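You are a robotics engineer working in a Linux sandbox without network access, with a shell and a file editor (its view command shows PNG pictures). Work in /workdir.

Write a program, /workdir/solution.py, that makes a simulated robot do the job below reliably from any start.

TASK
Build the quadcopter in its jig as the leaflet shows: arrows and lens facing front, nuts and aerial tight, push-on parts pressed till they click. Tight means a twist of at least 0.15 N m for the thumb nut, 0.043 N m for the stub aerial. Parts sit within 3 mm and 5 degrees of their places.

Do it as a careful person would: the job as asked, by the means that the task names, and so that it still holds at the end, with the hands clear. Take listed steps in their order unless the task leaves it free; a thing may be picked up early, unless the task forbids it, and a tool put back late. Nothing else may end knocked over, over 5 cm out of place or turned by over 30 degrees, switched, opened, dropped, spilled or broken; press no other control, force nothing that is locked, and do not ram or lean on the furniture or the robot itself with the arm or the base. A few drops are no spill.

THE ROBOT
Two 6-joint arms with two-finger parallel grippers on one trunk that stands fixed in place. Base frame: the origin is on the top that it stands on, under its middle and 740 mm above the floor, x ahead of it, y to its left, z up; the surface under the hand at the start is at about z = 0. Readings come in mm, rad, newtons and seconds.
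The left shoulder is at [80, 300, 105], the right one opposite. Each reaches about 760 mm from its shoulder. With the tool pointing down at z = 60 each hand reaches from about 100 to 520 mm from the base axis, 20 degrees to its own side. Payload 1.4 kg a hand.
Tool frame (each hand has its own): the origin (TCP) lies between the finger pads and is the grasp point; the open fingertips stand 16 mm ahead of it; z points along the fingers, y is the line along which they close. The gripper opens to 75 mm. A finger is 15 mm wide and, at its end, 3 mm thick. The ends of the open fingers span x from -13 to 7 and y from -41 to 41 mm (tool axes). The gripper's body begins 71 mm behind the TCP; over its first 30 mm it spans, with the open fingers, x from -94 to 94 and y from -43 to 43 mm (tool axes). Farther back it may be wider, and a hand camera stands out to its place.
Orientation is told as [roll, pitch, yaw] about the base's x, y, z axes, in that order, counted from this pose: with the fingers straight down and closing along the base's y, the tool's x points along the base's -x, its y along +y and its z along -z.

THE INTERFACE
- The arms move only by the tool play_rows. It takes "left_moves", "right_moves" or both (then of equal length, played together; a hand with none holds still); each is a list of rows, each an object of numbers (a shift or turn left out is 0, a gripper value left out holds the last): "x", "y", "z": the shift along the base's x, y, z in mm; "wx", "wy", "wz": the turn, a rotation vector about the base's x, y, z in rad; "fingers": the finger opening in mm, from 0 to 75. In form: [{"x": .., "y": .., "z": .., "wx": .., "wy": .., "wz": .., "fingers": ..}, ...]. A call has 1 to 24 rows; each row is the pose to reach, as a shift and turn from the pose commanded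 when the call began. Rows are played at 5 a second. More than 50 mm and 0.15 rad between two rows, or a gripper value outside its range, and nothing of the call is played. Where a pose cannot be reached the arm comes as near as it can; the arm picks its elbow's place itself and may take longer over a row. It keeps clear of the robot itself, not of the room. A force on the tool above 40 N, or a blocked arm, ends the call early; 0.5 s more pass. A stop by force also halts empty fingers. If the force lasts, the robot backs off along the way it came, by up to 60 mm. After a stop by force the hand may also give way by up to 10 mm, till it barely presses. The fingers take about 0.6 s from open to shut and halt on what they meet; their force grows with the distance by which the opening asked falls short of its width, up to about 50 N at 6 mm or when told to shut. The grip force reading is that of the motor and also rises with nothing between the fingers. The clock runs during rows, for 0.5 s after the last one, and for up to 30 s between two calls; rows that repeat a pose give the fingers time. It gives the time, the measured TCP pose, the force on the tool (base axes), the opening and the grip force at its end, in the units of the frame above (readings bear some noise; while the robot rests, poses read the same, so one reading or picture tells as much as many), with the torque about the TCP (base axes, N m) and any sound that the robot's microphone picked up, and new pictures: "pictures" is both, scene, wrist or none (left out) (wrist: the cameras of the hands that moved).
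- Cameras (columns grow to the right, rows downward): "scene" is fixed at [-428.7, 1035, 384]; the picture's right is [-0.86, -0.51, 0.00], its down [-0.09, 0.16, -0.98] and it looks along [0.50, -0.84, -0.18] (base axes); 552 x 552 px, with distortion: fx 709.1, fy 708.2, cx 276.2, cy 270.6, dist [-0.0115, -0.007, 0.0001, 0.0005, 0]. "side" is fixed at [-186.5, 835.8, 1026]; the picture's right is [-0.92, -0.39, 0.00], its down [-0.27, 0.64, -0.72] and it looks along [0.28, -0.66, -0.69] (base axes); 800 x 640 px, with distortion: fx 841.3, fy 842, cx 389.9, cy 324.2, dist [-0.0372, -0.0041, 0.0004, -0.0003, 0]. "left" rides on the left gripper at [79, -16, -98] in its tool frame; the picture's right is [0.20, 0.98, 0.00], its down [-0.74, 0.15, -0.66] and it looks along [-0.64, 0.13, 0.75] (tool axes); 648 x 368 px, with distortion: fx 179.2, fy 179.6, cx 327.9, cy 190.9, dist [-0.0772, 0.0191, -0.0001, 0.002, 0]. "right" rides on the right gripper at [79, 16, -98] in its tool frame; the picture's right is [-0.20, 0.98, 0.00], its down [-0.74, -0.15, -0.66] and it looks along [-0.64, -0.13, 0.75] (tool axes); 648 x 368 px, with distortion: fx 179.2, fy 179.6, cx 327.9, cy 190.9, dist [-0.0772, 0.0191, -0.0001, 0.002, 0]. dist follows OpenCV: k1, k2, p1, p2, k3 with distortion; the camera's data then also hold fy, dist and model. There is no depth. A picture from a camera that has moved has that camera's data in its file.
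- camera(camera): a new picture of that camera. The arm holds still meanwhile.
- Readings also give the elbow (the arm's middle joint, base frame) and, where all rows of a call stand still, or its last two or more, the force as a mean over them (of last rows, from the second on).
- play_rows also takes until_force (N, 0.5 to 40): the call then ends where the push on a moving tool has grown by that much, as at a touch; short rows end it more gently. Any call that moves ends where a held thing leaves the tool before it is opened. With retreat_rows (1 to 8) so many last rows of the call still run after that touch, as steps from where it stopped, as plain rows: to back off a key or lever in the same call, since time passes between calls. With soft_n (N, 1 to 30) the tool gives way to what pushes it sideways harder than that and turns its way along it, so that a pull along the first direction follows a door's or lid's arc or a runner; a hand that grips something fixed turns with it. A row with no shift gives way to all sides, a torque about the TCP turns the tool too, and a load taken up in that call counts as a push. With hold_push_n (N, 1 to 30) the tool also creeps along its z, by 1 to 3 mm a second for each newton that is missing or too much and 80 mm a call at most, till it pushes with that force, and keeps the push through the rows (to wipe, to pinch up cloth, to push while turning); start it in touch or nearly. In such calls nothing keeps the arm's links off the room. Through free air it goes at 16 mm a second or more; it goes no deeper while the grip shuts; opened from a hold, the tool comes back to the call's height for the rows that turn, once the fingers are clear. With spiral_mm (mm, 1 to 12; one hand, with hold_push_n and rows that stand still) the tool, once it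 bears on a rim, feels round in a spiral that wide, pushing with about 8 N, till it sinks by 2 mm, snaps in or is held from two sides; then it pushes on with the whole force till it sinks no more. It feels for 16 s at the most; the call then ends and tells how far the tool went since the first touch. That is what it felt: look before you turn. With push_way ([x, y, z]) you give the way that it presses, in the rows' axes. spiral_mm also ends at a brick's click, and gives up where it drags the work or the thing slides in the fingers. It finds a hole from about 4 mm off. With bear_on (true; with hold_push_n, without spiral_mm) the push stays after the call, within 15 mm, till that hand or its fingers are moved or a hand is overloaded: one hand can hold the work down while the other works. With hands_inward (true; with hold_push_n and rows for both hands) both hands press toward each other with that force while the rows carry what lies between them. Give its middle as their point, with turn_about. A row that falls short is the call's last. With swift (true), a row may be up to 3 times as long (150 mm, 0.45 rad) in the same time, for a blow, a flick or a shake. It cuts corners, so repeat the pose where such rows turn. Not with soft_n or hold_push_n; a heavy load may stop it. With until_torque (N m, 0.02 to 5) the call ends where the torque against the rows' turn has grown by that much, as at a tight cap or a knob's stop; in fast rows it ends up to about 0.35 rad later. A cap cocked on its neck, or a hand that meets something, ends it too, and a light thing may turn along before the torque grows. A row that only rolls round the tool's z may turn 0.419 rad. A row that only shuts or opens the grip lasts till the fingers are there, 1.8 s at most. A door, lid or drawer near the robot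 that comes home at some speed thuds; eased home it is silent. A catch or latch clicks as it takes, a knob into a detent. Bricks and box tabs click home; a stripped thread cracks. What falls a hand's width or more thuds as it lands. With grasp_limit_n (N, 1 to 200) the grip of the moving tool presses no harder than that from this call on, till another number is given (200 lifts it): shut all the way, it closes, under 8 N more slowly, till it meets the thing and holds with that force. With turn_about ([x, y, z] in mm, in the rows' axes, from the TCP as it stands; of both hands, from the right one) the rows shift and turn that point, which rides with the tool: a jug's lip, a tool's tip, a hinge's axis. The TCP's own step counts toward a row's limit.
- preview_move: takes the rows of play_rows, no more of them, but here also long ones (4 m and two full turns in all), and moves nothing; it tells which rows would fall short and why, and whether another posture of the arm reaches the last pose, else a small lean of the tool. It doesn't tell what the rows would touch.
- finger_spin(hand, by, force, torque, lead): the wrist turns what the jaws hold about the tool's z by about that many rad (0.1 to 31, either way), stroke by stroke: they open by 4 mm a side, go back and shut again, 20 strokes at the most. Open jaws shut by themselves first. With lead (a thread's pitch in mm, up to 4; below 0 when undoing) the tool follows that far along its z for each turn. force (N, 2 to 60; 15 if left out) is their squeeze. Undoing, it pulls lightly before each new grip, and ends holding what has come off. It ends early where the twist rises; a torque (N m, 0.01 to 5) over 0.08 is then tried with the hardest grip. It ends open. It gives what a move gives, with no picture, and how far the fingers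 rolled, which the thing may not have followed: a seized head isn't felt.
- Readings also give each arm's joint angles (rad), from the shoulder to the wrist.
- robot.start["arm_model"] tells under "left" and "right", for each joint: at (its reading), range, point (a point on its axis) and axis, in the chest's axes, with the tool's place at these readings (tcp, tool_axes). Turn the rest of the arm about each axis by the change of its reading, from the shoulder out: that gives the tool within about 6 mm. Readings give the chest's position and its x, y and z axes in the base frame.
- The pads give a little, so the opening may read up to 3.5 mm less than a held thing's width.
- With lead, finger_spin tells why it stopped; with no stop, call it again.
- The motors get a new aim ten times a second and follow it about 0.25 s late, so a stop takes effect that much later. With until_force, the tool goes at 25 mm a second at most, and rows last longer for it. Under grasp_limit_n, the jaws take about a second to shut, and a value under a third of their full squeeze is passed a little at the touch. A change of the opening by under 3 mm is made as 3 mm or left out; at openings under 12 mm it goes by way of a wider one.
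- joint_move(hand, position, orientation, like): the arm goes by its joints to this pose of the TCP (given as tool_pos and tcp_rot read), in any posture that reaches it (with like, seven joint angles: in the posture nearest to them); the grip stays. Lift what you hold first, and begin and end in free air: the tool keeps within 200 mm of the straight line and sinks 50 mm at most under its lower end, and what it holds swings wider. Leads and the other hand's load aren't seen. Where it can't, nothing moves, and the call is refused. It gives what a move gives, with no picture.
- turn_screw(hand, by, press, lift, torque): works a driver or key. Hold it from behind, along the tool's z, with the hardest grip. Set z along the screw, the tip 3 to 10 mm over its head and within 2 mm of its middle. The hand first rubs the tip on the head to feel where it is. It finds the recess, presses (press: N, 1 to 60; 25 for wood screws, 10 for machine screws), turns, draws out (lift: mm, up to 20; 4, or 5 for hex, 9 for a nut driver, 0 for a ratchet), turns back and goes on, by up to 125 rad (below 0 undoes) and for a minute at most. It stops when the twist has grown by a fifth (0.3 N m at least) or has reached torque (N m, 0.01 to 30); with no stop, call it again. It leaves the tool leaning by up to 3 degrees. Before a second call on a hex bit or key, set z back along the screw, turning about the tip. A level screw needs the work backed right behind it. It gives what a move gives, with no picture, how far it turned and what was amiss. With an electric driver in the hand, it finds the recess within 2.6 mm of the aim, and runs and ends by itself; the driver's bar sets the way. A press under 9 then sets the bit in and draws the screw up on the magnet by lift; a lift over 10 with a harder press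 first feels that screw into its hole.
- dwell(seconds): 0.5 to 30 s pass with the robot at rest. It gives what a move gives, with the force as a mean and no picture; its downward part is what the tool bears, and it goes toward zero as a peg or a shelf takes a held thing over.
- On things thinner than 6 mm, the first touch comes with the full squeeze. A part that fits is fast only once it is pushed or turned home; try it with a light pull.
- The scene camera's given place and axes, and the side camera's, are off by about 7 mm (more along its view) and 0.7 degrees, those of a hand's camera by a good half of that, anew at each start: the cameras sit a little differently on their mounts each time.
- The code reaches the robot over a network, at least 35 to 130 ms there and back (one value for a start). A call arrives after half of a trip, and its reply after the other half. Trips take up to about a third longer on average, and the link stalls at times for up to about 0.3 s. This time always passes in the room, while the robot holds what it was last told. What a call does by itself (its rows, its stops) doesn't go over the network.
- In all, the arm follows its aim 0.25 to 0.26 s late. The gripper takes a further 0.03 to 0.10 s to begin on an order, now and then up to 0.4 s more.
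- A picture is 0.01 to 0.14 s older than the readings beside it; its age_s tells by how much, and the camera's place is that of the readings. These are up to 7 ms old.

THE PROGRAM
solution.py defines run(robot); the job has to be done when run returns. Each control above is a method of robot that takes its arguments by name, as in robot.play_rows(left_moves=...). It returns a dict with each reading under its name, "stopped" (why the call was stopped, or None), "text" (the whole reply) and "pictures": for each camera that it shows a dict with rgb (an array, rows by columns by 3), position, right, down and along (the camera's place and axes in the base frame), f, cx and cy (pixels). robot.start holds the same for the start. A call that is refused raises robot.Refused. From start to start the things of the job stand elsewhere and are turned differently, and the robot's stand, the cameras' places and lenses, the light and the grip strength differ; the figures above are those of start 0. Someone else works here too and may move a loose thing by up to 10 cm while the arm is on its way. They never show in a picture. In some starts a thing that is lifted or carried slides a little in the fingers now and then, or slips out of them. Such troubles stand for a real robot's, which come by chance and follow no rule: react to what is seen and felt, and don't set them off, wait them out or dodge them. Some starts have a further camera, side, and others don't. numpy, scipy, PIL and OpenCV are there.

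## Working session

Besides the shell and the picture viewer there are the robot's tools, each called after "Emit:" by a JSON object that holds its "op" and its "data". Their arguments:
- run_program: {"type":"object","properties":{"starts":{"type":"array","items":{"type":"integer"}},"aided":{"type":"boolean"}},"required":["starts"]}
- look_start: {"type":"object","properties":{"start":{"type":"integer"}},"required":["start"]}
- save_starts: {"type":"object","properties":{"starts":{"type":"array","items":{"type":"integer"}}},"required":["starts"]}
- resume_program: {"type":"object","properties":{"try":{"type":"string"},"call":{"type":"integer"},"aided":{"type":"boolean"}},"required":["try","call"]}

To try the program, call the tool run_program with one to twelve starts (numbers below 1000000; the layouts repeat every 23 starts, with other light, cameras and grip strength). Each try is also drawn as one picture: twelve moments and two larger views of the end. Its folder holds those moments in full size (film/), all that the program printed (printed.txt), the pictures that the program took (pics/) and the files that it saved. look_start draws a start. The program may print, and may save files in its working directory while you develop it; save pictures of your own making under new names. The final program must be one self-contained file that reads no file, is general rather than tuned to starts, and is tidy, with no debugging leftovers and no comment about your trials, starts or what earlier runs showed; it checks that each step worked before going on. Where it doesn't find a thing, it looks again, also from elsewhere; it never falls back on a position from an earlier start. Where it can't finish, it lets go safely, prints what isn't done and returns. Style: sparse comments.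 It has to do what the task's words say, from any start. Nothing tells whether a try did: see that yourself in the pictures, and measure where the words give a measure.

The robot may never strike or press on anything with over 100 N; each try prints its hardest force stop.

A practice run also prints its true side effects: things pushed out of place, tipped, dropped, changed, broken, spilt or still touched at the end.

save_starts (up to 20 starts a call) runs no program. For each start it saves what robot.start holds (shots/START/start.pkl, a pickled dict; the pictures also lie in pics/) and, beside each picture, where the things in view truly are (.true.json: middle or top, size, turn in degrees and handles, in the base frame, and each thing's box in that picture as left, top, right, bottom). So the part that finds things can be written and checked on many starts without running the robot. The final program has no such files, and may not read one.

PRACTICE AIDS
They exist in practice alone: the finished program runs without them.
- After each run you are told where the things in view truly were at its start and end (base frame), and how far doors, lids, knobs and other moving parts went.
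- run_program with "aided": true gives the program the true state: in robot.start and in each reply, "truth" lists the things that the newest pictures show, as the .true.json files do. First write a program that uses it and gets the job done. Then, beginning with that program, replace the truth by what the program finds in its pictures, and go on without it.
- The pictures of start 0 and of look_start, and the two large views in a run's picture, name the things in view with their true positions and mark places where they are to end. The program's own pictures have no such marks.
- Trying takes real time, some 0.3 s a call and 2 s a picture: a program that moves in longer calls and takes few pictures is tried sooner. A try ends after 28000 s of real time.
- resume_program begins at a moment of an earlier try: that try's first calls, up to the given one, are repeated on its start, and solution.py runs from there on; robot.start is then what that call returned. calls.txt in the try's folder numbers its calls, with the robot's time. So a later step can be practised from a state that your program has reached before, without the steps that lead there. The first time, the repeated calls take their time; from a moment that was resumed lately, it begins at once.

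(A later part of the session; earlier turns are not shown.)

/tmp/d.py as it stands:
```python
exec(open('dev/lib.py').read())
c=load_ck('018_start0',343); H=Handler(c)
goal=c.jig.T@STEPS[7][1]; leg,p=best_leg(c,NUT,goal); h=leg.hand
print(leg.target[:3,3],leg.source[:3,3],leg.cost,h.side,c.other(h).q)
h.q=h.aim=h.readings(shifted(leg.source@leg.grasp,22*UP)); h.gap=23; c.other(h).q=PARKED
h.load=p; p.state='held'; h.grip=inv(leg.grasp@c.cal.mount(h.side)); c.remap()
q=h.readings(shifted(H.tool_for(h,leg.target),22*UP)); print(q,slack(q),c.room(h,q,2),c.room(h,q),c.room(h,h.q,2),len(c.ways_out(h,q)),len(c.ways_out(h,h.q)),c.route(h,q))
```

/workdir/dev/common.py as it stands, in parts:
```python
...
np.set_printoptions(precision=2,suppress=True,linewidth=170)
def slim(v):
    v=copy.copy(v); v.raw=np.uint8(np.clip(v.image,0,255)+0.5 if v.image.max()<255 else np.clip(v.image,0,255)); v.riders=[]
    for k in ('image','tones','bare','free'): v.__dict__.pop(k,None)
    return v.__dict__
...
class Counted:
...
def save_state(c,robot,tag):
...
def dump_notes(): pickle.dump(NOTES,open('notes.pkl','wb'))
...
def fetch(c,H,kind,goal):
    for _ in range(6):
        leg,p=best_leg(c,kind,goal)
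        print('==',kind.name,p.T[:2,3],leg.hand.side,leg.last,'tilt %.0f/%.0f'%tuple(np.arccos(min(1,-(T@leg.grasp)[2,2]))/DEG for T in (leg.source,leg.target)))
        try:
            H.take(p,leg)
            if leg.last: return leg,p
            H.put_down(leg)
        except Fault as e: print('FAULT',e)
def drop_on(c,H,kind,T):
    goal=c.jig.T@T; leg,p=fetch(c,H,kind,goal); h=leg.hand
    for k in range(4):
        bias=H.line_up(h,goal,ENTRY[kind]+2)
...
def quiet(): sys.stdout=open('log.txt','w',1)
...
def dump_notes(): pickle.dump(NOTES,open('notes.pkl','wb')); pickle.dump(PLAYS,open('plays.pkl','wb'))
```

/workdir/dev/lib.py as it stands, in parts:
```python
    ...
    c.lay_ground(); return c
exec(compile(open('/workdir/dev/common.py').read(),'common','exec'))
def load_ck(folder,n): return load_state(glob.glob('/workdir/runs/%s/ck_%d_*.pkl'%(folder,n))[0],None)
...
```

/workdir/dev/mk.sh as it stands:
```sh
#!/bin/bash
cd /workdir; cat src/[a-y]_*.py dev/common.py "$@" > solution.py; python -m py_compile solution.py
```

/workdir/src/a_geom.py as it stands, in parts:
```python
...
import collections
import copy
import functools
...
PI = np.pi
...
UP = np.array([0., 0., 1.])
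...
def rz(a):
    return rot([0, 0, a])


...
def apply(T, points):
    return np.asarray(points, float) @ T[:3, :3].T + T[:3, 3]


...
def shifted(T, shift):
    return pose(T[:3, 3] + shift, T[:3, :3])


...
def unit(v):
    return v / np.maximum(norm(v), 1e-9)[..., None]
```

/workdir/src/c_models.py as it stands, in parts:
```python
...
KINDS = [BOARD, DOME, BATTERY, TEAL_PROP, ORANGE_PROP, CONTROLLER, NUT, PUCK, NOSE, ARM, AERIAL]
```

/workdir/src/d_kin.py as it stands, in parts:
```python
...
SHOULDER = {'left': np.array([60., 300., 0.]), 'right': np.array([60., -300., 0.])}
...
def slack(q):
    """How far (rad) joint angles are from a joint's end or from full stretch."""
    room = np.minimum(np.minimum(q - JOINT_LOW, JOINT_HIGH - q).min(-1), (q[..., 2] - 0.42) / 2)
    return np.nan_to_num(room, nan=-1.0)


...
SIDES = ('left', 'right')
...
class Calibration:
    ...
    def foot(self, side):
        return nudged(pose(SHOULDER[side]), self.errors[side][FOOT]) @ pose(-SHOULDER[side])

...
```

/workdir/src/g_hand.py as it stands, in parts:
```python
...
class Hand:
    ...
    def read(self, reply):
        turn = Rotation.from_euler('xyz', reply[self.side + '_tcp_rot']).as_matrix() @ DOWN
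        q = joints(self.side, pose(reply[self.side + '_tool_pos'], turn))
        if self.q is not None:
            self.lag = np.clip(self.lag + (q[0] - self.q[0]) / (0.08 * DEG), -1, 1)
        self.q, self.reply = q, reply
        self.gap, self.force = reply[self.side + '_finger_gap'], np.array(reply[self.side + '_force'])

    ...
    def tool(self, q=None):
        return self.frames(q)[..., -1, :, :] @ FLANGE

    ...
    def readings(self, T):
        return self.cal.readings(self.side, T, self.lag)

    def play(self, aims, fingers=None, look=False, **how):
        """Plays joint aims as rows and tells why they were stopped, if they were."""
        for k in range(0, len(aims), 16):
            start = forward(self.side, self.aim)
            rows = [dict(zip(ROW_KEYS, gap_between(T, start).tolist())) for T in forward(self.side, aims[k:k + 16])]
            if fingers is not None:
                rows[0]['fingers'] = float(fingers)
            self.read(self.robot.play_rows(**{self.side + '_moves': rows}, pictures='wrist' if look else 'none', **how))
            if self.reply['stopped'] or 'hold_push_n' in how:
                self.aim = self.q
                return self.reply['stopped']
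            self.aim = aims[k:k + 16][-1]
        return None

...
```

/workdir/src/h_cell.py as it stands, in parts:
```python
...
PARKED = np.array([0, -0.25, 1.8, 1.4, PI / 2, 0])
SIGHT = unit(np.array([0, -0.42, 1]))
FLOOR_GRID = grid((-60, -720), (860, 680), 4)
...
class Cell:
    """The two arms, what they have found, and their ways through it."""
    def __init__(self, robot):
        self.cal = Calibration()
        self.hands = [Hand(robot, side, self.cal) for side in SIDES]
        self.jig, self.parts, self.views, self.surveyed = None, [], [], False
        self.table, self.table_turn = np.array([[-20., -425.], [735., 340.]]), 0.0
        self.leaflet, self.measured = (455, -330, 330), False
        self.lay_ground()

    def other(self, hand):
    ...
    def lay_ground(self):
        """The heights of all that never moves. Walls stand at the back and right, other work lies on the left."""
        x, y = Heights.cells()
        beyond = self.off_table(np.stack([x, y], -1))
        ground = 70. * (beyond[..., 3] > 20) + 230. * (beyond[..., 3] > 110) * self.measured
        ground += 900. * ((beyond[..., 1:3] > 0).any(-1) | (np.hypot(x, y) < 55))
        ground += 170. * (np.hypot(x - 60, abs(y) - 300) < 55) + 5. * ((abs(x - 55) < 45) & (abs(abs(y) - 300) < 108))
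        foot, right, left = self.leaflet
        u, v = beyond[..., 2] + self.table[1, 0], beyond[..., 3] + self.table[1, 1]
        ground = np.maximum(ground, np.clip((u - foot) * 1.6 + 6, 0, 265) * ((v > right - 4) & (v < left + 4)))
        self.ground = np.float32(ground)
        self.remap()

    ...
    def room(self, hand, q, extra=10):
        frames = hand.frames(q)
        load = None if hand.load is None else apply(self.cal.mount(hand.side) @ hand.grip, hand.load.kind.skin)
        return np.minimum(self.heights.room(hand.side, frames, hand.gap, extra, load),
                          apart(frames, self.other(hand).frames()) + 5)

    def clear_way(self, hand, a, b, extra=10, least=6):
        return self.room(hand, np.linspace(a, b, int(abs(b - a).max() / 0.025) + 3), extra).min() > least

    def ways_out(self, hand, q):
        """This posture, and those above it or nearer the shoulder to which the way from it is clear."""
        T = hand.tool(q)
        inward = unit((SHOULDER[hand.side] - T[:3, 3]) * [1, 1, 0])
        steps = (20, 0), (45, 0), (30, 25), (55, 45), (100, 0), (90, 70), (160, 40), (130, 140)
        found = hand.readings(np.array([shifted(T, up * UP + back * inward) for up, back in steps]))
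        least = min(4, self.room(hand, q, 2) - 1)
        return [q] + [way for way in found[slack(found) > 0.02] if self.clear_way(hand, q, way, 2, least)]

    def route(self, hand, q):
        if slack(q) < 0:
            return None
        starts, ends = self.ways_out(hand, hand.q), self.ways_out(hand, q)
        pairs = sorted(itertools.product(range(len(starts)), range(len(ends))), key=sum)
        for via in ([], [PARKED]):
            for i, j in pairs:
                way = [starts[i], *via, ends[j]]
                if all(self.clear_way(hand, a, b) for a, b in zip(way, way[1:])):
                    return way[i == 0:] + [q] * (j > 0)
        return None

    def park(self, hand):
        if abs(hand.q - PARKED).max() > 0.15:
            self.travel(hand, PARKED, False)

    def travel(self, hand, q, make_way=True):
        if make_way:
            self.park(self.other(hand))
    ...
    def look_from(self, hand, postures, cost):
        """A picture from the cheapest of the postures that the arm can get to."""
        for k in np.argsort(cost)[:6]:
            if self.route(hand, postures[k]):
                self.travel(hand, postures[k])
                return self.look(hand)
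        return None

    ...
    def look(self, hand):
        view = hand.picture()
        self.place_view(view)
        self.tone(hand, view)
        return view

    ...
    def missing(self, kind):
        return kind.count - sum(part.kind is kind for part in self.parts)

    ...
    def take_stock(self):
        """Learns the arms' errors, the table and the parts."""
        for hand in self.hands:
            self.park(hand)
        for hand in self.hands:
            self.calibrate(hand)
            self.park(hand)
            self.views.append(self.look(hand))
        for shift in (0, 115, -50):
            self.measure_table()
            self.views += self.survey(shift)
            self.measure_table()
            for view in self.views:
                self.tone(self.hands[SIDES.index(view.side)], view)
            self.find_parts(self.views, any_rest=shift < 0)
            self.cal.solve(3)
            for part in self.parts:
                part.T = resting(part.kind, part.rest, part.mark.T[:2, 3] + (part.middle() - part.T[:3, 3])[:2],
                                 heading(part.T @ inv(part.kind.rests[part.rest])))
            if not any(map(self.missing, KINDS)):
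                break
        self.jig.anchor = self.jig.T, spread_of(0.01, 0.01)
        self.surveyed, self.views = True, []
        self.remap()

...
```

View /workdir/pics/a.png

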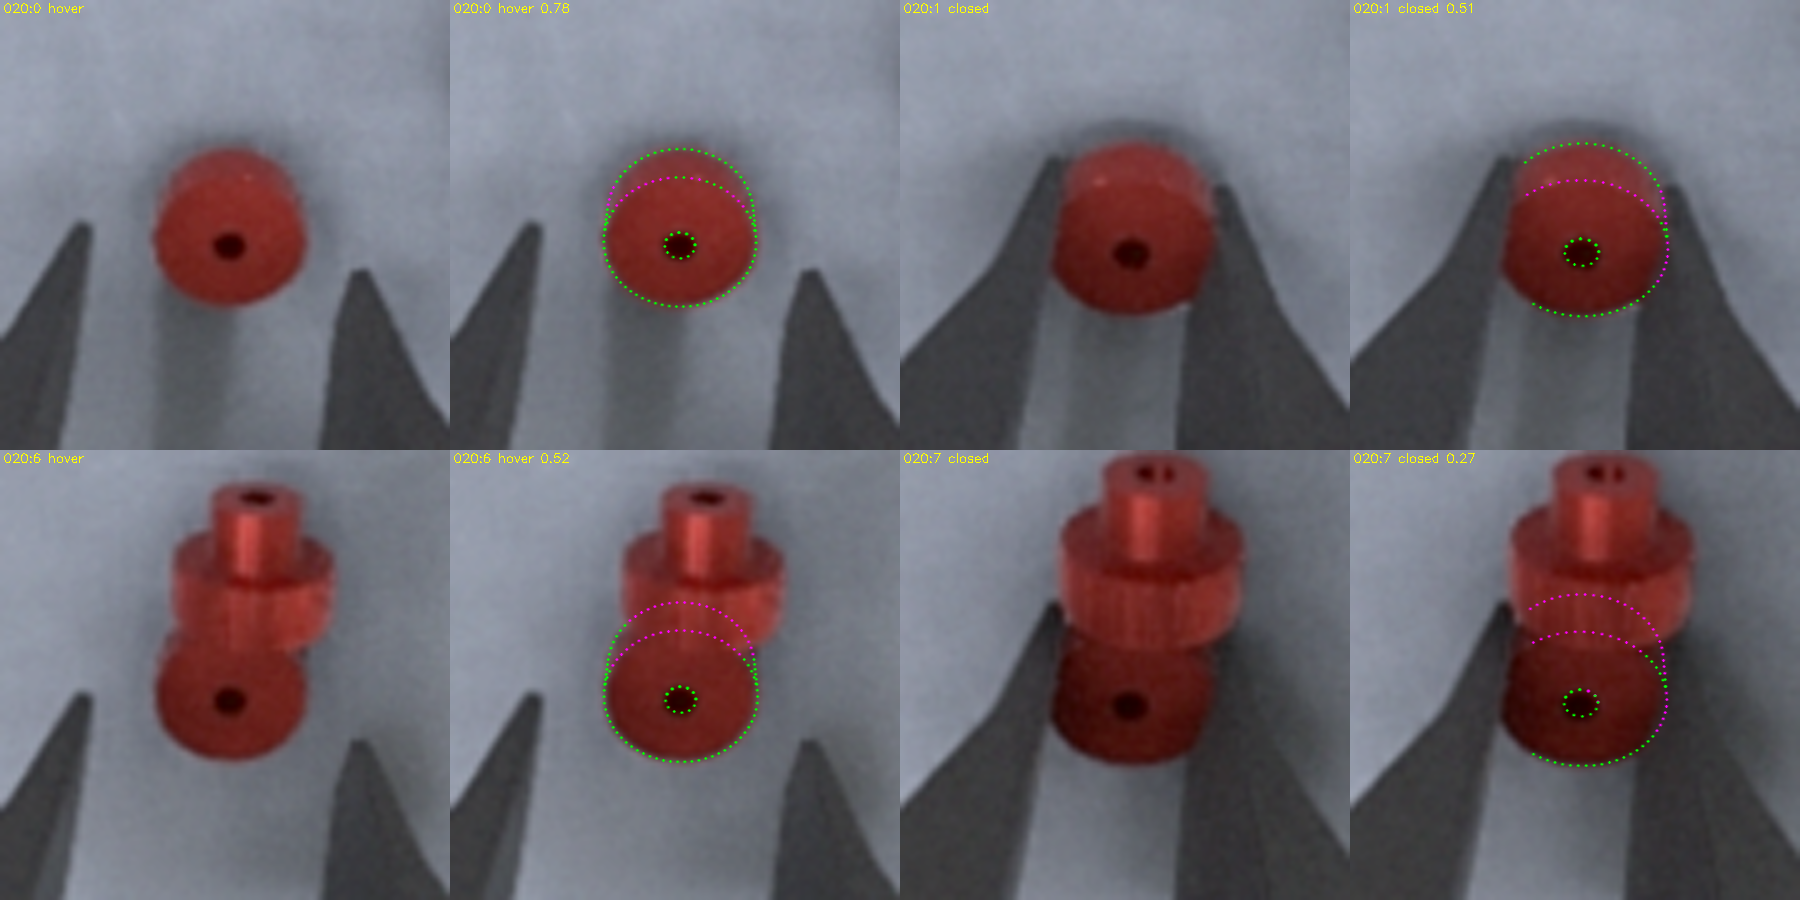

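```bash
cd /workdir && python - <<'E'
s=open('src/h_cell.py').read()
a=s.index("        ground += 900. * ((beyond"); b=s.index("        foot, right, left = self.leaflet")
s=s[:a]+'''        ground += 900. * ((beyond[..., 1:3] > 10 * self.measured).any(-1) | (np.hypot(np.maximum(x, 0), y) < 28))
        ground += np.select([np.hypot(x, y) < r for r in (40, 51, 57)], [112, 72, 52])
        for side in SIDES:
            u, v = (x, y) - apply(self.cal.foot(side), SHOULDER[side])[:2, None, None]
            ground += np.select([np.hypot(u, v) < 46, (abs(u + 7) < 43) & (abs(v) < 106)], [170, 60])
'''+s[b:]
a=s.index("    def ways_out("); b=s.index("    def park(")
s=s[:a]+'''    def ways_out(self, hand, q):
        """This posture, and roomy ones above or beside it to which the way from it is clear."""
        T = hand.tool(q)
        inward = unit((SHOULDER[hand.side] - T[:3, 3]) * [1, 1, 0])
        found = hand.readings(np.array([shifted(T, up * UP + rz(turn) @ inward * back) for up, back, turn in RETREATS]))
        least, ways = min(4, self.room(hand, q, 1) - 1), [q]
        for way in found[slack(found) > 0.02]:
            if len(ways) < 7 and self.room(hand, way) > 6 and self.clear_way(hand, q, way, 1, least):
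                ways.append(way)
        return ways

    def route(self, hand, q, start=None):
        if slack(q) < 0:
            return None
        starts, ends = self.ways_out(hand, hand.q if start is None else start), self.ways_out(hand, q)
        for i, j in sorted(itertools.product(range(len(starts)), range(len(ends))), key=sum):
            if self.clear_way(hand, starts[i], ends[j]):
                return [starts[i]] * (i > 0) + [ends[j]] + [q] * (j > 0)
        for via in [PARKED, *(np.where(np.arange(6) % 5, raised, share * starts[0] + (1 - share) * q)
                              for raised in (PARKED, RAISED) for share in (0.5, 0, 1, 0.25, 0.75))]:
            i = next((i for i, way in enumerate(starts) if self.clear_way(hand, way, via)), None)
            j = next((j for j, way in enumerate(ends) if i is not None and self.clear_way(hand, via, way)), None)
            if j is not None:
                return [starts[i]] * (i > 0) + [via, ends[j]] + [q] * (j > 0)
        return None

'''+s[b:]
s=s.replace("SIGHT = unit","""RAISED = np.array([0, 0.1, 1.2, 1.45, PI / 2, 0])
RETREATS = [(20, 0, 0), (45, 0, 0), (30, 25, 0), (55, 45, 0), (100, 0, 0), (90, 70, 0), (160, 40, 0)] + [
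    (up, back, turn * PI / 4) for up, back in ((25, 30), (8, 35), (50, 70)) for turn in (4, 2, -2, 1, -1, 3, -3, 0)]
SIGHT = unit""")
s=s.replace("        self.leaflet, self.measured = (455, -330, 330), False\n","        self.leaflet, self.measured = (455, -330, 330), False\n        self.failed = []\n")
open('src/h_cell.py','w').write(s)
s=open('src/g_hand.py').read()
s=s.replace('''            if self.reply['stopped'] or 'hold_push_n' in how:
                self.aim = self.q
                return self.reply['stopped']
''','''            stopped = self.reply['stopped'] or 'short' in self.reply['text'] and 'fell short'
            if stopped or 'hold_push_n' in how:
                self.aim = self.q
                return stopped
''')
open('src/g_hand.py','w').write(s)
s=open('dev/common.py').read()
s=s.replace("        except Fault as e: print('FAULT',e)\n","        except Fault as e:\n            print('FAULT',e)\n            if leg.hand.load: raise\n")
open('dev/common.py','w').write(s)
E
python /tmp/d.py; cat > dev/e9.py <<'E'
def run(robot):
    quiet(); robot=Counted(robot); c=Cell(robot)
    try:
        t0=time.process_time(); c.take_stock(); print('missing',[k.name for k in KINDS if c.missing(k)],'cpu',time.process_time()-t0,robot.n)
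        save_state(c,robot,'stock')
    except Exception: traceback.print_exc(file=sys.stdout)
    dump_notes()
E
python - <<'E'
s=open('/workdir/src/h_cell.py').read()
s=s.replace('''                self.travel(hand, postures[k])
                return self.look(hand)''','''                with contextlib.suppress(Fault):
                    self.travel(hand, postures[k])
                    return self.look(hand)''')
s=s.replace("        self.surveyed, self.views = True, []","        pickle.dump([slim(v) for v in self.views], open('views.pkl', 'wb'))  # DEV\n        self.surveyed, self.views = True, []")
open('/workdir/src/h_cell.py','w').write(s)
s=open('/workdir/src/a_geom.py').read()
s=s.replace("import copy","import contextlib\nimport copy")
open('/workdir/src/a_geom.py','w').write(s)
E
dev/mk.sh dev/e9.py; df -h /workdir | tail -1; du -sh runs
```

```text
[170.   0.   0.] [241.7  210.25   0.  ] 4.496586488160788 left [ 0.67  0.58  1.28  1.28  1.54 -0.86]
[-1.36  0.2   1.9   0.97  1.6   1.49] 0.5612337354722903 21.999718597488382 21.999724513220027 21.99992932581158 7 7 [array([-1.36,  0.2 ,  1.9 ,  0.97,  1.6 ,  1.49])]
/dev/vda        252G  2.4G   79G   3% /
782M	runs
```

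```bash
cd /workdir && python - <<'E'
s=open('/workdir/dev/common.py').read()
s=s.replace("def slim(v):","def slim(v,raw=False):").replace("v.raw=np.uint8(np.clip(v.image,0,255)+0.5 if v.image.max()<255 else np.clip(v.image,0,255))","v.raw=np.uint8(v.raw if raw else np.clip(v.image+0.5,0,255))")
open('/workdir/dev/common.py','w').write(s)
s=open('/workdir/src/h_cell.py').read()
s=s.replace("slim(v) for","slim(v, True) for")
open('/workdir/src/h_cell.py','w').write(s)
E
dev/mk.sh dev/e9.py
```

```text
(no output)
```

Emit:
{"op": "run_program", "data": {"starts": [8,9,10,11,12,13,14,15]}}

```text
start 8: the program ran to its end; ended at 283 s after 111 calls; force stops 0; side effects: none; picture: runs/021_start8/film.png
truly, at the start (base frame, mm): motor arm middle [439.0, 394.0, 14.0], turned 90.0 degrees; motor arm middle [173.0, -28.0, 14.0], turned 145.0 degrees; motor arm middle [445.0, 101.0, 14.0], turned -7.0 degrees; motor arm middle [440.0, 214.0, 14.0], turned 133.0 degrees; power board middle [304.0, -212.0, 10.0], turned 91.0 degrees; small battery middle [277.0, 229.0, 13.0], turned -70.0 degrees; thumb nut middle [220.0, 374.0, 10.0], turned -105.0 degrees; thumb nut middle [354.0, 290.0, 10.0], turned -74.0 degrees; thumb nut middle [216.0, 280.0, 10.0], turned -128.0 degrees; flight controller middle [380.0, -400.0, 5.0], turned -175.0 degrees; dome cover middle [580.0, -340.0, 20.0], turned -159.0 degrees; nose camera middle [589.0, 274.0, 12.0], turned -107.0 degrees; stub aerial middle [529.0, 341.0, 7.0], turned -138.0 degrees; positioning puck middle [438.0, -174.0, 12.0], turned -19.0 degrees; teal propeller middle [349.0, -305.0, 9.0], turned -29.0 degrees; orange propeller middle [293.0, -420.0, 9.0], turned -45.0 degrees
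truly, at the end (base frame, mm): motor arm middle [439.0, 394.0, 14.0], turned 90.0 degrees; motor arm middle [173.0, -28.0, 14.0], turned 145.0 degrees; motor arm middle [445.0, 101.0, 14.0], turned -7.0 degrees; motor arm middle [440.0, 214.0, 14.0], turned 133.0 degrees; power board middle [304.0, -212.0, 10.0], turned 91.0 degrees; small battery middle [277.0, 229.0, 13.0], turned -70.0 degrees; thumb nut middle [173.0, 230.0, 10.0], turned -92.0 degrees; thumb nut middle [220.0, 374.0, 10.0], turned -105.0 degrees; thumb nut middle [354.0, 290.0, 10.0], turned -74.0 degrees; thumb nut middle [216.0, 280.0, 10.0], turned -128.0 degrees; flight controller middle [380.0, -400.0, 5.0], turned -175.0 degrees; dome cover middle [580.0, -340.0, 20.0], turned -159.0 degrees; nose camera middle [589.0, 274.0, 12.0], turned -107.0 degrees; stub aerial middle [529.0, 341.0, 7.0], turned -138.0 degrees; positioning puck middle [438.0, -174.0, 12.0], turned -19.0 degrees; teal propeller middle [349.0, -305.0, 9.0], turned -29.0 degrees

start 9: the program ran to its end; ended at 207 s after 84 calls; force stops 0; side effects: none; picture: runs/021_start9/film.png
truly, at the start (base frame, mm): motor arm middle [164.0, 255.0, 14.0], turned -78.0 degrees; motor arm middle [239.0, 231.0, 14.0], turned 98.0 degrees; motor arm middle [659.0, 396.0, 14.0], turned -55.0 degrees; motor arm middle [355.0, 265.0, 14.0], turned -55.0 degrees; power board middle [172.0, 59.0, 10.0], turned -17.0 degrees; small battery middle [432.0, 362.0, 13.0], turned 34.0 degrees; thumb nut middle [271.0, 404.0, 10.0], turned 94.0 degrees; thumb nut middle [268.0, 454.0, 10.0], turned -62.0 degrees; thumb nut middle [267.0, 318.0, 10.0], turned -55.0 degrees; thumb nut middle [407.0, 427.0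, 10.0], turned -77.0 degrees; flight controller middle [396.0, -269.0, 5.0], turned 156.0 degrees; dome cover middle [169.0, -321.0, 20.0], turned -62.0 degrees; nose camera middle [71.0, 454.0, 12.0], turned -83.0 degrees; stub aerial middle [357.0, 352.0, 21.0], turned -123.0 degrees; positioning puck middle [454.0, -366.0, 12.0], turned 171.0 degrees; teal propeller middle [232.0, -56.0, 9.0], turned 172.0 degrees
truly, at the end (base frame, mm): motor arm middle [164.0, 255.0, 14.0], turned -78.0 degrees; motor arm middle [239.0, 231.0, 14.0], turned 98.0 degrees; motor arm middle [659.0, 396.0, 14.0], turned -55.0 degrees; motor arm middle [355.0, 265.0, 14.0], turned -55.0 degrees; power board middle [172.0, 59.0, 10.0], turned -17.0 degrees; small battery middle [432.0, 362.0, 13.0], turned 34.0 degrees; thumb nut middle [271.0, 404.0, 10.0], turned 94.0 degrees; thumb nut middle [268.0, 454.0, 10.0], turned -62.0 degrees; thumb nut middle [267.0, 318.0, 10.0], turned -55.0 degrees; thumb nut middle [407.0, 427.0, 10.0], turned -77.0 degrees; flight controller middle [396.0, -269.0, 5.0], turned 156.0 degrees; dome cover middle [169.0, -321.0, 20.0], turned -62.0 degrees; nose camera middle [71.0, 454.0, 12.0], turned -83.0 degrees; stub aerial middle [357.0, 352.0, 21.0], turned -123.0 degrees; positioning puck middle [454.0, -366.0, 12.0], turned 171.0 degrees; teal propeller middle [232.0, -56.0, 9.0], turned 172.0 degrees

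start 10: the program ran to its end; ended at 152 s after 69 calls; force stops 0; side effects: none; picture: runs/021_start10/film.png
truly, at the start (base frame, mm): motor arm middle [521.0, 250.0, 14.0], turned 167.0 degrees; motor arm middle [451.0, 108.0, 14.0], turned 21.0 degrees; motor arm middle [385.0, 185.0, 14.0], turned -6.0 degrees; motor arm middle [253.0, 78.0, 14.0], turned -75.0 degrees; power board middle [289.0, -299.0, 10.0], turned -89.0 degrees; small battery middle [190.0, 327.0, 13.0], turned -133.0 degrees; thumb nut middle [158.0, 186.0, 10.0], turned -69.0 degrees; thumb nut middle [180.0, 235.0, 10.0], turned -121.0 degrees; thumb nut middle [347.0, 258.0, 10.0], turned -125.0 degrees; thumb nut middle [264.0, 227.0, 10.0], turned -81.0 degrees; flight controller middle [221.0, -24.0, 5.0], turned 47.0 degrees; dome cover middle [154.0, -402.0, 20.0], turned 52.0 degrees; nose camera middle [473.0, 184.0, 12.0], turned 170.0 degrees; stub aerial middle [418.0, 331.0, 21.0], turned -68.0 degrees; positioning puck middle [391.0, -248.0, 12.0], turned 40.0 degrees; teal propeller middle [506.0, -413.0, 9.0], turned -144.0 degrees
truly, at the end (base frame, mm): motor arm middle [521.0, 250.0, 14.0], turned 167.0 degrees; motor arm middle [451.0, 108.0, 14.0], turned 21.0 degrees; motor arm middle [385.0, 185.0, 14.0], turned -6.0 degrees; motor arm middle [253.0, 78.0, 14.0], turned -75.0 degrees; power board middle [289.0, -299.0, 10.0], turned -89.0 degrees; small battery middle [190.0, 327.0, 13.0], turned -133.0 degrees; thumb nut middle [158.0, 186.0, 10.0], turned -69.0 degrees; thumb nut middle [180.0, 235.0, 10.0], turned -121.0 degrees; thumb nut middle [347.0, 258.0, 10.0], turned -125.0 degrees; thumb nut middle [264.0, 227.0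, 10.0], turned -81.0 degrees; flight controller middle [221.0, -24.0, 5.0], turned 47.0 degrees; dome cover middle [154.0, -402.0, 20.0], turned 52.0 degrees; nose camera middle [473.0, 184.0, 12.0], turned 170.0 degrees; stub aerial middle [418.0, 331.0, 21.0], turned -68.0 degrees; positioning puck middle [391.0, -248.0, 12.0], turned 40.0 degrees; teal propeller middle [506.0, -413.0, 9.0], turned -144.0 degrees

start 11: the program ran to its end; ended at 152 s after 67 calls; force stops 0; side effects: none; picture: runs/021_start11/film.png
truly, at the start (base frame, mm): motor arm middle [210.0, 119.0, 14.0], turned 168.0 degrees; motor arm middle [141.0, 250.0, 14.0], turned 100.0 degrees; motor arm middle [354.0, 135.0, 14.0], turned 87.0 degrees; motor arm middle [524.0, 270.0, 14.0], turned 145.0 degrees; power board middle [339.0, -258.0, 10.0], turned -108.0 degrees; small battery middle [419.0, 269.0, 13.0], turned -164.0 degrees; thumb nut middle [257.0, 221.0, 10.0], turned 19.0 degrees; thumb nut middle [244.0, 349.0, 10.0], turned 38.0 degrees; thumb nut middle [351.0, 243.0, 10.0], turned -82.0 degrees; thumb nut middle [306.0, 290.0, 10.0], turned -85.0 degrees; flight controller middle [649.0, -477.0, 5.0], turned -141.0 degrees; dome cover middle [352.0, -386.0, 20.0], turned 3.0 degrees; nose camera middle [352.0, 355.0, 12.0], turned 19.0 degrees; stub aerial middle [425.0, 360.0, 7.0], turned 154.0 degrees; positioning puck middle [463.0, -371.0, 12.0], turned 140.0 degrees; teal propeller middle [159.0, -64.0, 9.0], turned 57.0 degrees
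truly, at the end (base frame, mm): motor arm middle [210.0, 119.0, 14.0], turned 168.0 degrees; motor arm middle [141.0, 250.0, 14.0], turned 100.0 degrees; motor arm middle [354.0, 135.0, 14.0], turned 87.0 degrees; motor arm middle [524.0, 270.0, 14.0], turned 145.0 degrees; power board middle [339.0, -258.0, 10.0], turned -108.0 degrees; small battery middle [419.0, 269.0, 13.0], turned -164.0 degrees; thumb nut middle [257.0, 221.0, 10.0], turned 19.0 degrees; thumb nut middle [244.0, 349.0, 10.0], turned 38.0 degrees; thumb nut middle [351.0, 243.0, 10.0], turned -82.0 degrees; thumb nut middle [306.0, 290.0, 10.0], turned -85.0 degrees; flight controller middle [649.0, -477.0, 5.0], turned -141.0 degrees; dome cover middle [352.0, -386.0, 20.0], turned 3.0 degrees; nose camera middle [352.0, 355.0, 12.0], turned 19.0 degrees; stub aerial middle [425.0, 360.0, 7.0], turned 154.0 degrees; positioning puck middle [463.0, -371.0, 12.0], turned 140.0 degrees; teal propeller middle [159.0, -64.0, 9.0], turned 57.0 degrees

start 12: the program ran to its end; ended at 171 s after 72 calls; force stops 0; side effects: none; picture: runs/021_start12/film.png
truly, at the start (base frame, mm): motor arm middle [223.0, 209.0, 14.0], turned -90.0 degrees; motor arm middle [325.0, 213.0, 14.0], turned 153.0 degrees; motor arm middle [183.0, 367.0, 14.0], turned 58.0 degrees; motor arm middle [471.0, 177.0, 14.0], turned 99.0 degrees; power board middle [193.0, 14.0, 10.0], turned -93.0 degrees; small battery middle [480.0, 300.0, 13.0], turned 66.0 degrees; thumb nut middle [163.0, 248.0, 10.0], turned -80.0 degrees; thumb nut middle [411.0, 358.0, 10.0], turned 66.0 degrees; thumb nut middle [265.0, 374.0, 10.0], turned -68.0 degrees; thumb nut middle [347.0, 454.0, 10.0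], turned -154.0 degrees; flight controller middle [496.0, -300.0, 5.0], turned -95.0 degrees; dome cover middle [176.0, -325.0, 20.0], turned 74.0 degrees; nose camera middle [631.0, 300.0, 12.0], turned -26.0 degrees; stub aerial middle [485.0, 454.0, 21.0], turned -102.0 degrees; positioning puck middle [299.0, -185.0, 12.0], turned -102.0 degrees; teal propeller middle [246.0, -125.0, 9.0], turned 19.0 degrees
truly, at the end (base frame, mm): motor arm middle [223.0, 209.0, 14.0], turned -90.0 degrees; motor arm middle [325.0, 213.0, 14.0], turned 153.0 degrees; motor arm middle [183.0, 367.0, 14.0], turned 58.0 degrees; motor arm middle [471.0, 177.0, 14.0], turned 99.0 degrees; power board middle [193.0, 14.0, 10.0], turned -93.0 degrees; small battery middle [480.0, 300.0, 13.0], turned 66.0 degrees; thumb nut middle [163.0, 248.0, 10.0], turned -80.0 degrees; thumb nut middle [411.0, 358.0, 10.0], turned 66.0 degrees; thumb nut middle [265.0, 374.0, 10.0], turned -68.0 degrees; thumb nut middle [347.0, 454.0, 10.0], turned -154.0 degrees; flight controller middle [496.0, -300.0, 5.0], turned -95.0 degrees; dome cover middle [176.0, -325.0, 20.0], turned 74.0 degrees; nose camera middle [631.0, 300.0, 12.0], turned -26.0 degrees; stub aerial middle [485.0, 454.0, 21.0], turned -102.0 degrees; positioning puck middle [299.0, -185.0, 12.0], turned -102.0 degrees; teal propeller middle [246.0, -125.0, 9.0], turned 19.0 degrees

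start 13: the program ran to its end; ended at 161 s after 70 calls; force stops 0; side effects: none; picture: runs/021_start13/film.png
truly, at the start (base frame, mm): motor arm middle [603.0, 293.0, 14.0], turned 54.0 degrees; motor arm middle [276.0, 121.0, 14.0], turned 49.0 degrees; motor arm middle [394.0, 123.0, 14.0], turned 81.0 degrees; motor arm middle [461.0, 88.0, 14.0], turned -76.0 degrees; power board middle [140.0, -168.0, 10.0], turned 121.0 degrees; small battery middle [462.0, 212.0, 13.0], turned 169.0 degrees; thumb nut middle [224.0, 265.0, 10.0], turned 133.0 degrees; thumb nut middle [274.0, 365.0, 10.0], turned -92.0 degrees; thumb nut middle [243.0, 213.0, 10.0], turned -58.0 degrees; thumb nut middle [362.0, 363.0, 10.0], turned -84.0 degrees; flight controller middle [220.0, -525.0, 5.0], turned 122.0 degrees; dome cover middle [284.0, -246.0, 20.0], turned 101.0 degrees; nose camera middle [502.0, 290.0, 12.0], turned 174.0 degrees; stub aerial middle [365.0, 267.0, 21.0], turned -105.0 degrees; positioning puck middle [271.0, -334.0, 12.0], turned 118.0 degrees; teal propeller middle [442.0, -236.0, 9.0], turned 146.0 degrees
truly, at the end (base frame, mm): motor arm middle [603.0, 293.0, 14.0], turned 54.0 degrees; motor arm middle [276.0, 121.0, 14.0], turned 49.0 degrees; motor arm middle [394.0, 123.0, 14.0], turned 81.0 degrees; motor arm middle [461.0, 88.0, 14.0], turned -76.0 degrees; power board middle [140.0, -168.0, 10.0], turned 121.0 degrees; small battery middle [462.0, 212.0, 13.0], turned 169.0 degrees; thumb nut middle [224.0, 265.0, 10.0], turned 133.0 degrees; thumb nut middle [274.0, 365.0, 10.0], turned -92.0 degrees; thumb nut middle [243.0, 213.0, 10.0], turned -58.0 degrees; thumb nut middle [362.0, 363.0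, 10.0], turned -84.0 degrees; flight controller middle [220.0, -525.0, 5.0], turned 122.0 degrees; dome cover middle [284.0, -246.0, 20.0], turned 101.0 degrees; nose camera middle [502.0, 290.0, 12.0], turned 174.0 degrees; stub aerial middle [365.0, 267.0, 21.0], turned -105.0 degrees; positioning puck middle [271.0, -334.0, 12.0], turned 118.0 degrees; teal propeller middle [442.0, -236.0, 9.0], turned 146.0 degrees

start 14: the program ran to its end; ended at 164 s after 70 calls; force stops 0; side effects: none; picture: runs/021_start14/film.png
truly, at the start (base frame, mm): motor arm middle [266.0, 214.0, 14.0], turned -142.0 degrees; motor arm middle [365.0, 202.0, 14.0], turned 78.0 degrees; motor arm middle [117.0, 163.0, 14.0], turned -76.0 degrees; motor arm middle [617.0, 355.0, 14.0], turned -131.0 degrees; power board middle [567.0, -397.0, 10.0], turned -36.0 degrees; small battery middle [395.0, 351.0, 13.0], turned 36.0 degrees; thumb nut middle [311.0, 308.0, 10.0], turned -113.0 degrees; thumb nut middle [274.0, 447.0, 10.0], turned -84.0 degrees; thumb nut middle [253.0, 386.0, 10.0], turned -92.0 degrees; thumb nut middle [208.0, 383.0, 10.0], turned -72.0 degrees; flight controller middle [314.0, -267.0, 5.0], turned 147.0 degrees; dome cover middle [244.0, -400.0, 20.0], turned -29.0 degrees; nose camera middle [416.0, 157.0, 12.0], turned -8.0 degrees; stub aerial middle [518.0, 362.0, 21.0], turned -69.0 degrees; positioning puck middle [328.0, -173.0, 12.0], turned -174.0 degrees; teal propeller middle [411.0, -244.0, 9.0], turned 164.0 degrees
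truly, at the end (base frame, mm): motor arm middle [266.0, 214.0, 14.0], turned -142.0 degrees; motor arm middle [365.0, 202.0, 14.0], turned 78.0 degrees; motor arm middle [117.0, 163.0, 14.0], turned -76.0 degrees; motor arm middle [617.0, 355.0, 14.0], turned -131.0 degrees; power board middle [567.0, -397.0, 10.0], turned -36.0 degrees; small battery middle [395.0, 351.0, 13.0], turned 36.0 degrees; thumb nut middle [311.0, 308.0, 10.0], turned -113.0 degrees; thumb nut middle [274.0, 447.0, 10.0], turned -84.0 degrees; thumb nut middle [253.0, 386.0, 10.0], turned -92.0 degrees; thumb nut middle [208.0, 383.0, 10.0], turned -72.0 degrees; flight controller middle [314.0, -267.0, 5.0], turned 147.0 degrees; dome cover middle [244.0, -400.0, 20.0], turned -29.0 degrees; nose camera middle [416.0, 157.0, 12.0], turned -8.0 degrees; stub aerial middle [518.0, 362.0, 21.0], turned -69.0 degrees; positioning puck middle [328.0, -173.0, 12.0], turned -174.0 degrees; teal propeller middle [411.0, -244.0, 9.0], turned 164.0 degrees

start 15: the program ran to its end; ended at 274 s after 108 calls; force stops 0; side effects: none; picture: runs/021_start15/film.png
truly, at the start (base frame, mm): motor arm middle [139.0, 176.0, 14.0], turned -82.0 degrees; motor arm middle [447.0, 211.0, 14.0], turned -93.0 degrees; motor arm middle [118.0, 418.0, 14.0], turned -29.0 degrees; motor arm middle [568.0, 310.0, 14.0], turned 137.0 degrees; power board middle [485.0, -305.0, 10.0], turned 174.0 degrees; small battery middle [482.0, 383.0, 13.0], turned -76.0 degrees; thumb nut middle [295.0, 275.0, 10.0], turned -42.0 degrees; thumb nut middle [283.0, 424.0, 10.0], turned -6.0 degrees; thumb nut middle [369.0, 223.0, 10.0], turned 144.0 degrees; thumb nut middle [200.0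, 383.0, 10.0], turned -77.0 degrees; flight controller middle [257.0, -173.0, 5.0], turned 133.0 degrees; dome cover middle [127.0, -156.0, 20.0], turned 106.0 degrees; nose camera middle [559.0, 446.0, 12.0], turned -20.0 degrees; stub aerial middle [380.0, 444.0, 21.0], turned -60.0 degrees; positioning puck middle [407.0, -101.0, 12.0], turned -167.0 degrees; teal propeller middle [181.0, 19.0, 9.0], turned -118.0 degrees
truly, at the end (base frame, mm): motor arm middle [139.0, 176.0, 14.0], turned -82.0 degrees; motor arm middle [447.0, 211.0, 14.0], turned -93.0 degrees; motor arm middle [118.0, 418.0, 14.0], turned -29.0 degrees; motor arm middle [568.0, 310.0, 14.0], turned 137.0 degrees; power board middle [485.0, -305.0, 10.0], turned 174.0 degrees; small battery middle [482.0, 383.0, 13.0], turned -76.0 degrees; thumb nut middle [295.0, 275.0, 10.0], turned -42.0 degrees; thumb nut middle [283.0, 424.0, 10.0], turned -6.0 degrees; thumb nut middle [369.0, 223.0, 10.0], turned 144.0 degrees; thumb nut middle [200.0, 383.0, 10.0], turned -77.0 degrees; flight controller middle [257.0, -173.0, 5.0], turned 133.0 degrees; dome cover middle [127.0, -156.0, 20.0], turned 106.0 degrees; nose camera middle [559.0, 446.0, 12.0], turned -20.0 degrees; stub aerial middle [380.0, 444.0, 21.0], turned -60.0 degrees; positioning puck middle [407.0, -101.0, 12.0], turned -167.0 degrees; teal propeller middle [181.0, 19.0, 9.0], turned -118.0 degrees
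```

```bash
cd /workdir; tail -n 4 runs/021*/log.txt | cut -c1-200 | grep -v '^$'
```

```text
==> runs/021_start10/log.txt <==
slow  [-0.87  0.85  0.61  1.41  1.44 -0.64] [-0.87  0.84  0.64  1.39  1.44 -0.64]
then [-0.87  0.86  0.61  1.41  1.44 -0.64]
missing [] cpu 29.178184515999998 69
==> runs/021_start11/log.txt <==
missing [] cpu 31.03987416 67
==> runs/021_start12/log.txt <==
missing [] cpu 33.939031705 72
==> runs/021_start13/log.txt <==
slow  [-0.95  0.85  0.65  1.34  1.38 -0.24] [-0.95  0.84  0.68  1.32  1.38 -0.24]
then [-0.95  0.85  0.65  1.34  1.37 -0.24]
missing [] cpu 30.131035932 70
==> runs/021_start14/log.txt <==
missing [] cpu 30.812133836000005 70
==> runs/021_start15/log.txt <==
missing [] cpu 68.82971043799999 108
==> runs/021_start8/log.txt <==
missing [] cpu 97.764722829 111
==> runs/021_start9/log.txt <==
held up right hand out of reach, approached as far as the arm can: row 6 (row 6: the arm would meet the robot's body; short by 5.0 mm and 0.017 rad) [-0.12 -0.42  2.26  1.35  1.62 -0.1 ] [-0.14 -0.44 
missing [] cpu 43.352236858999994 84
```

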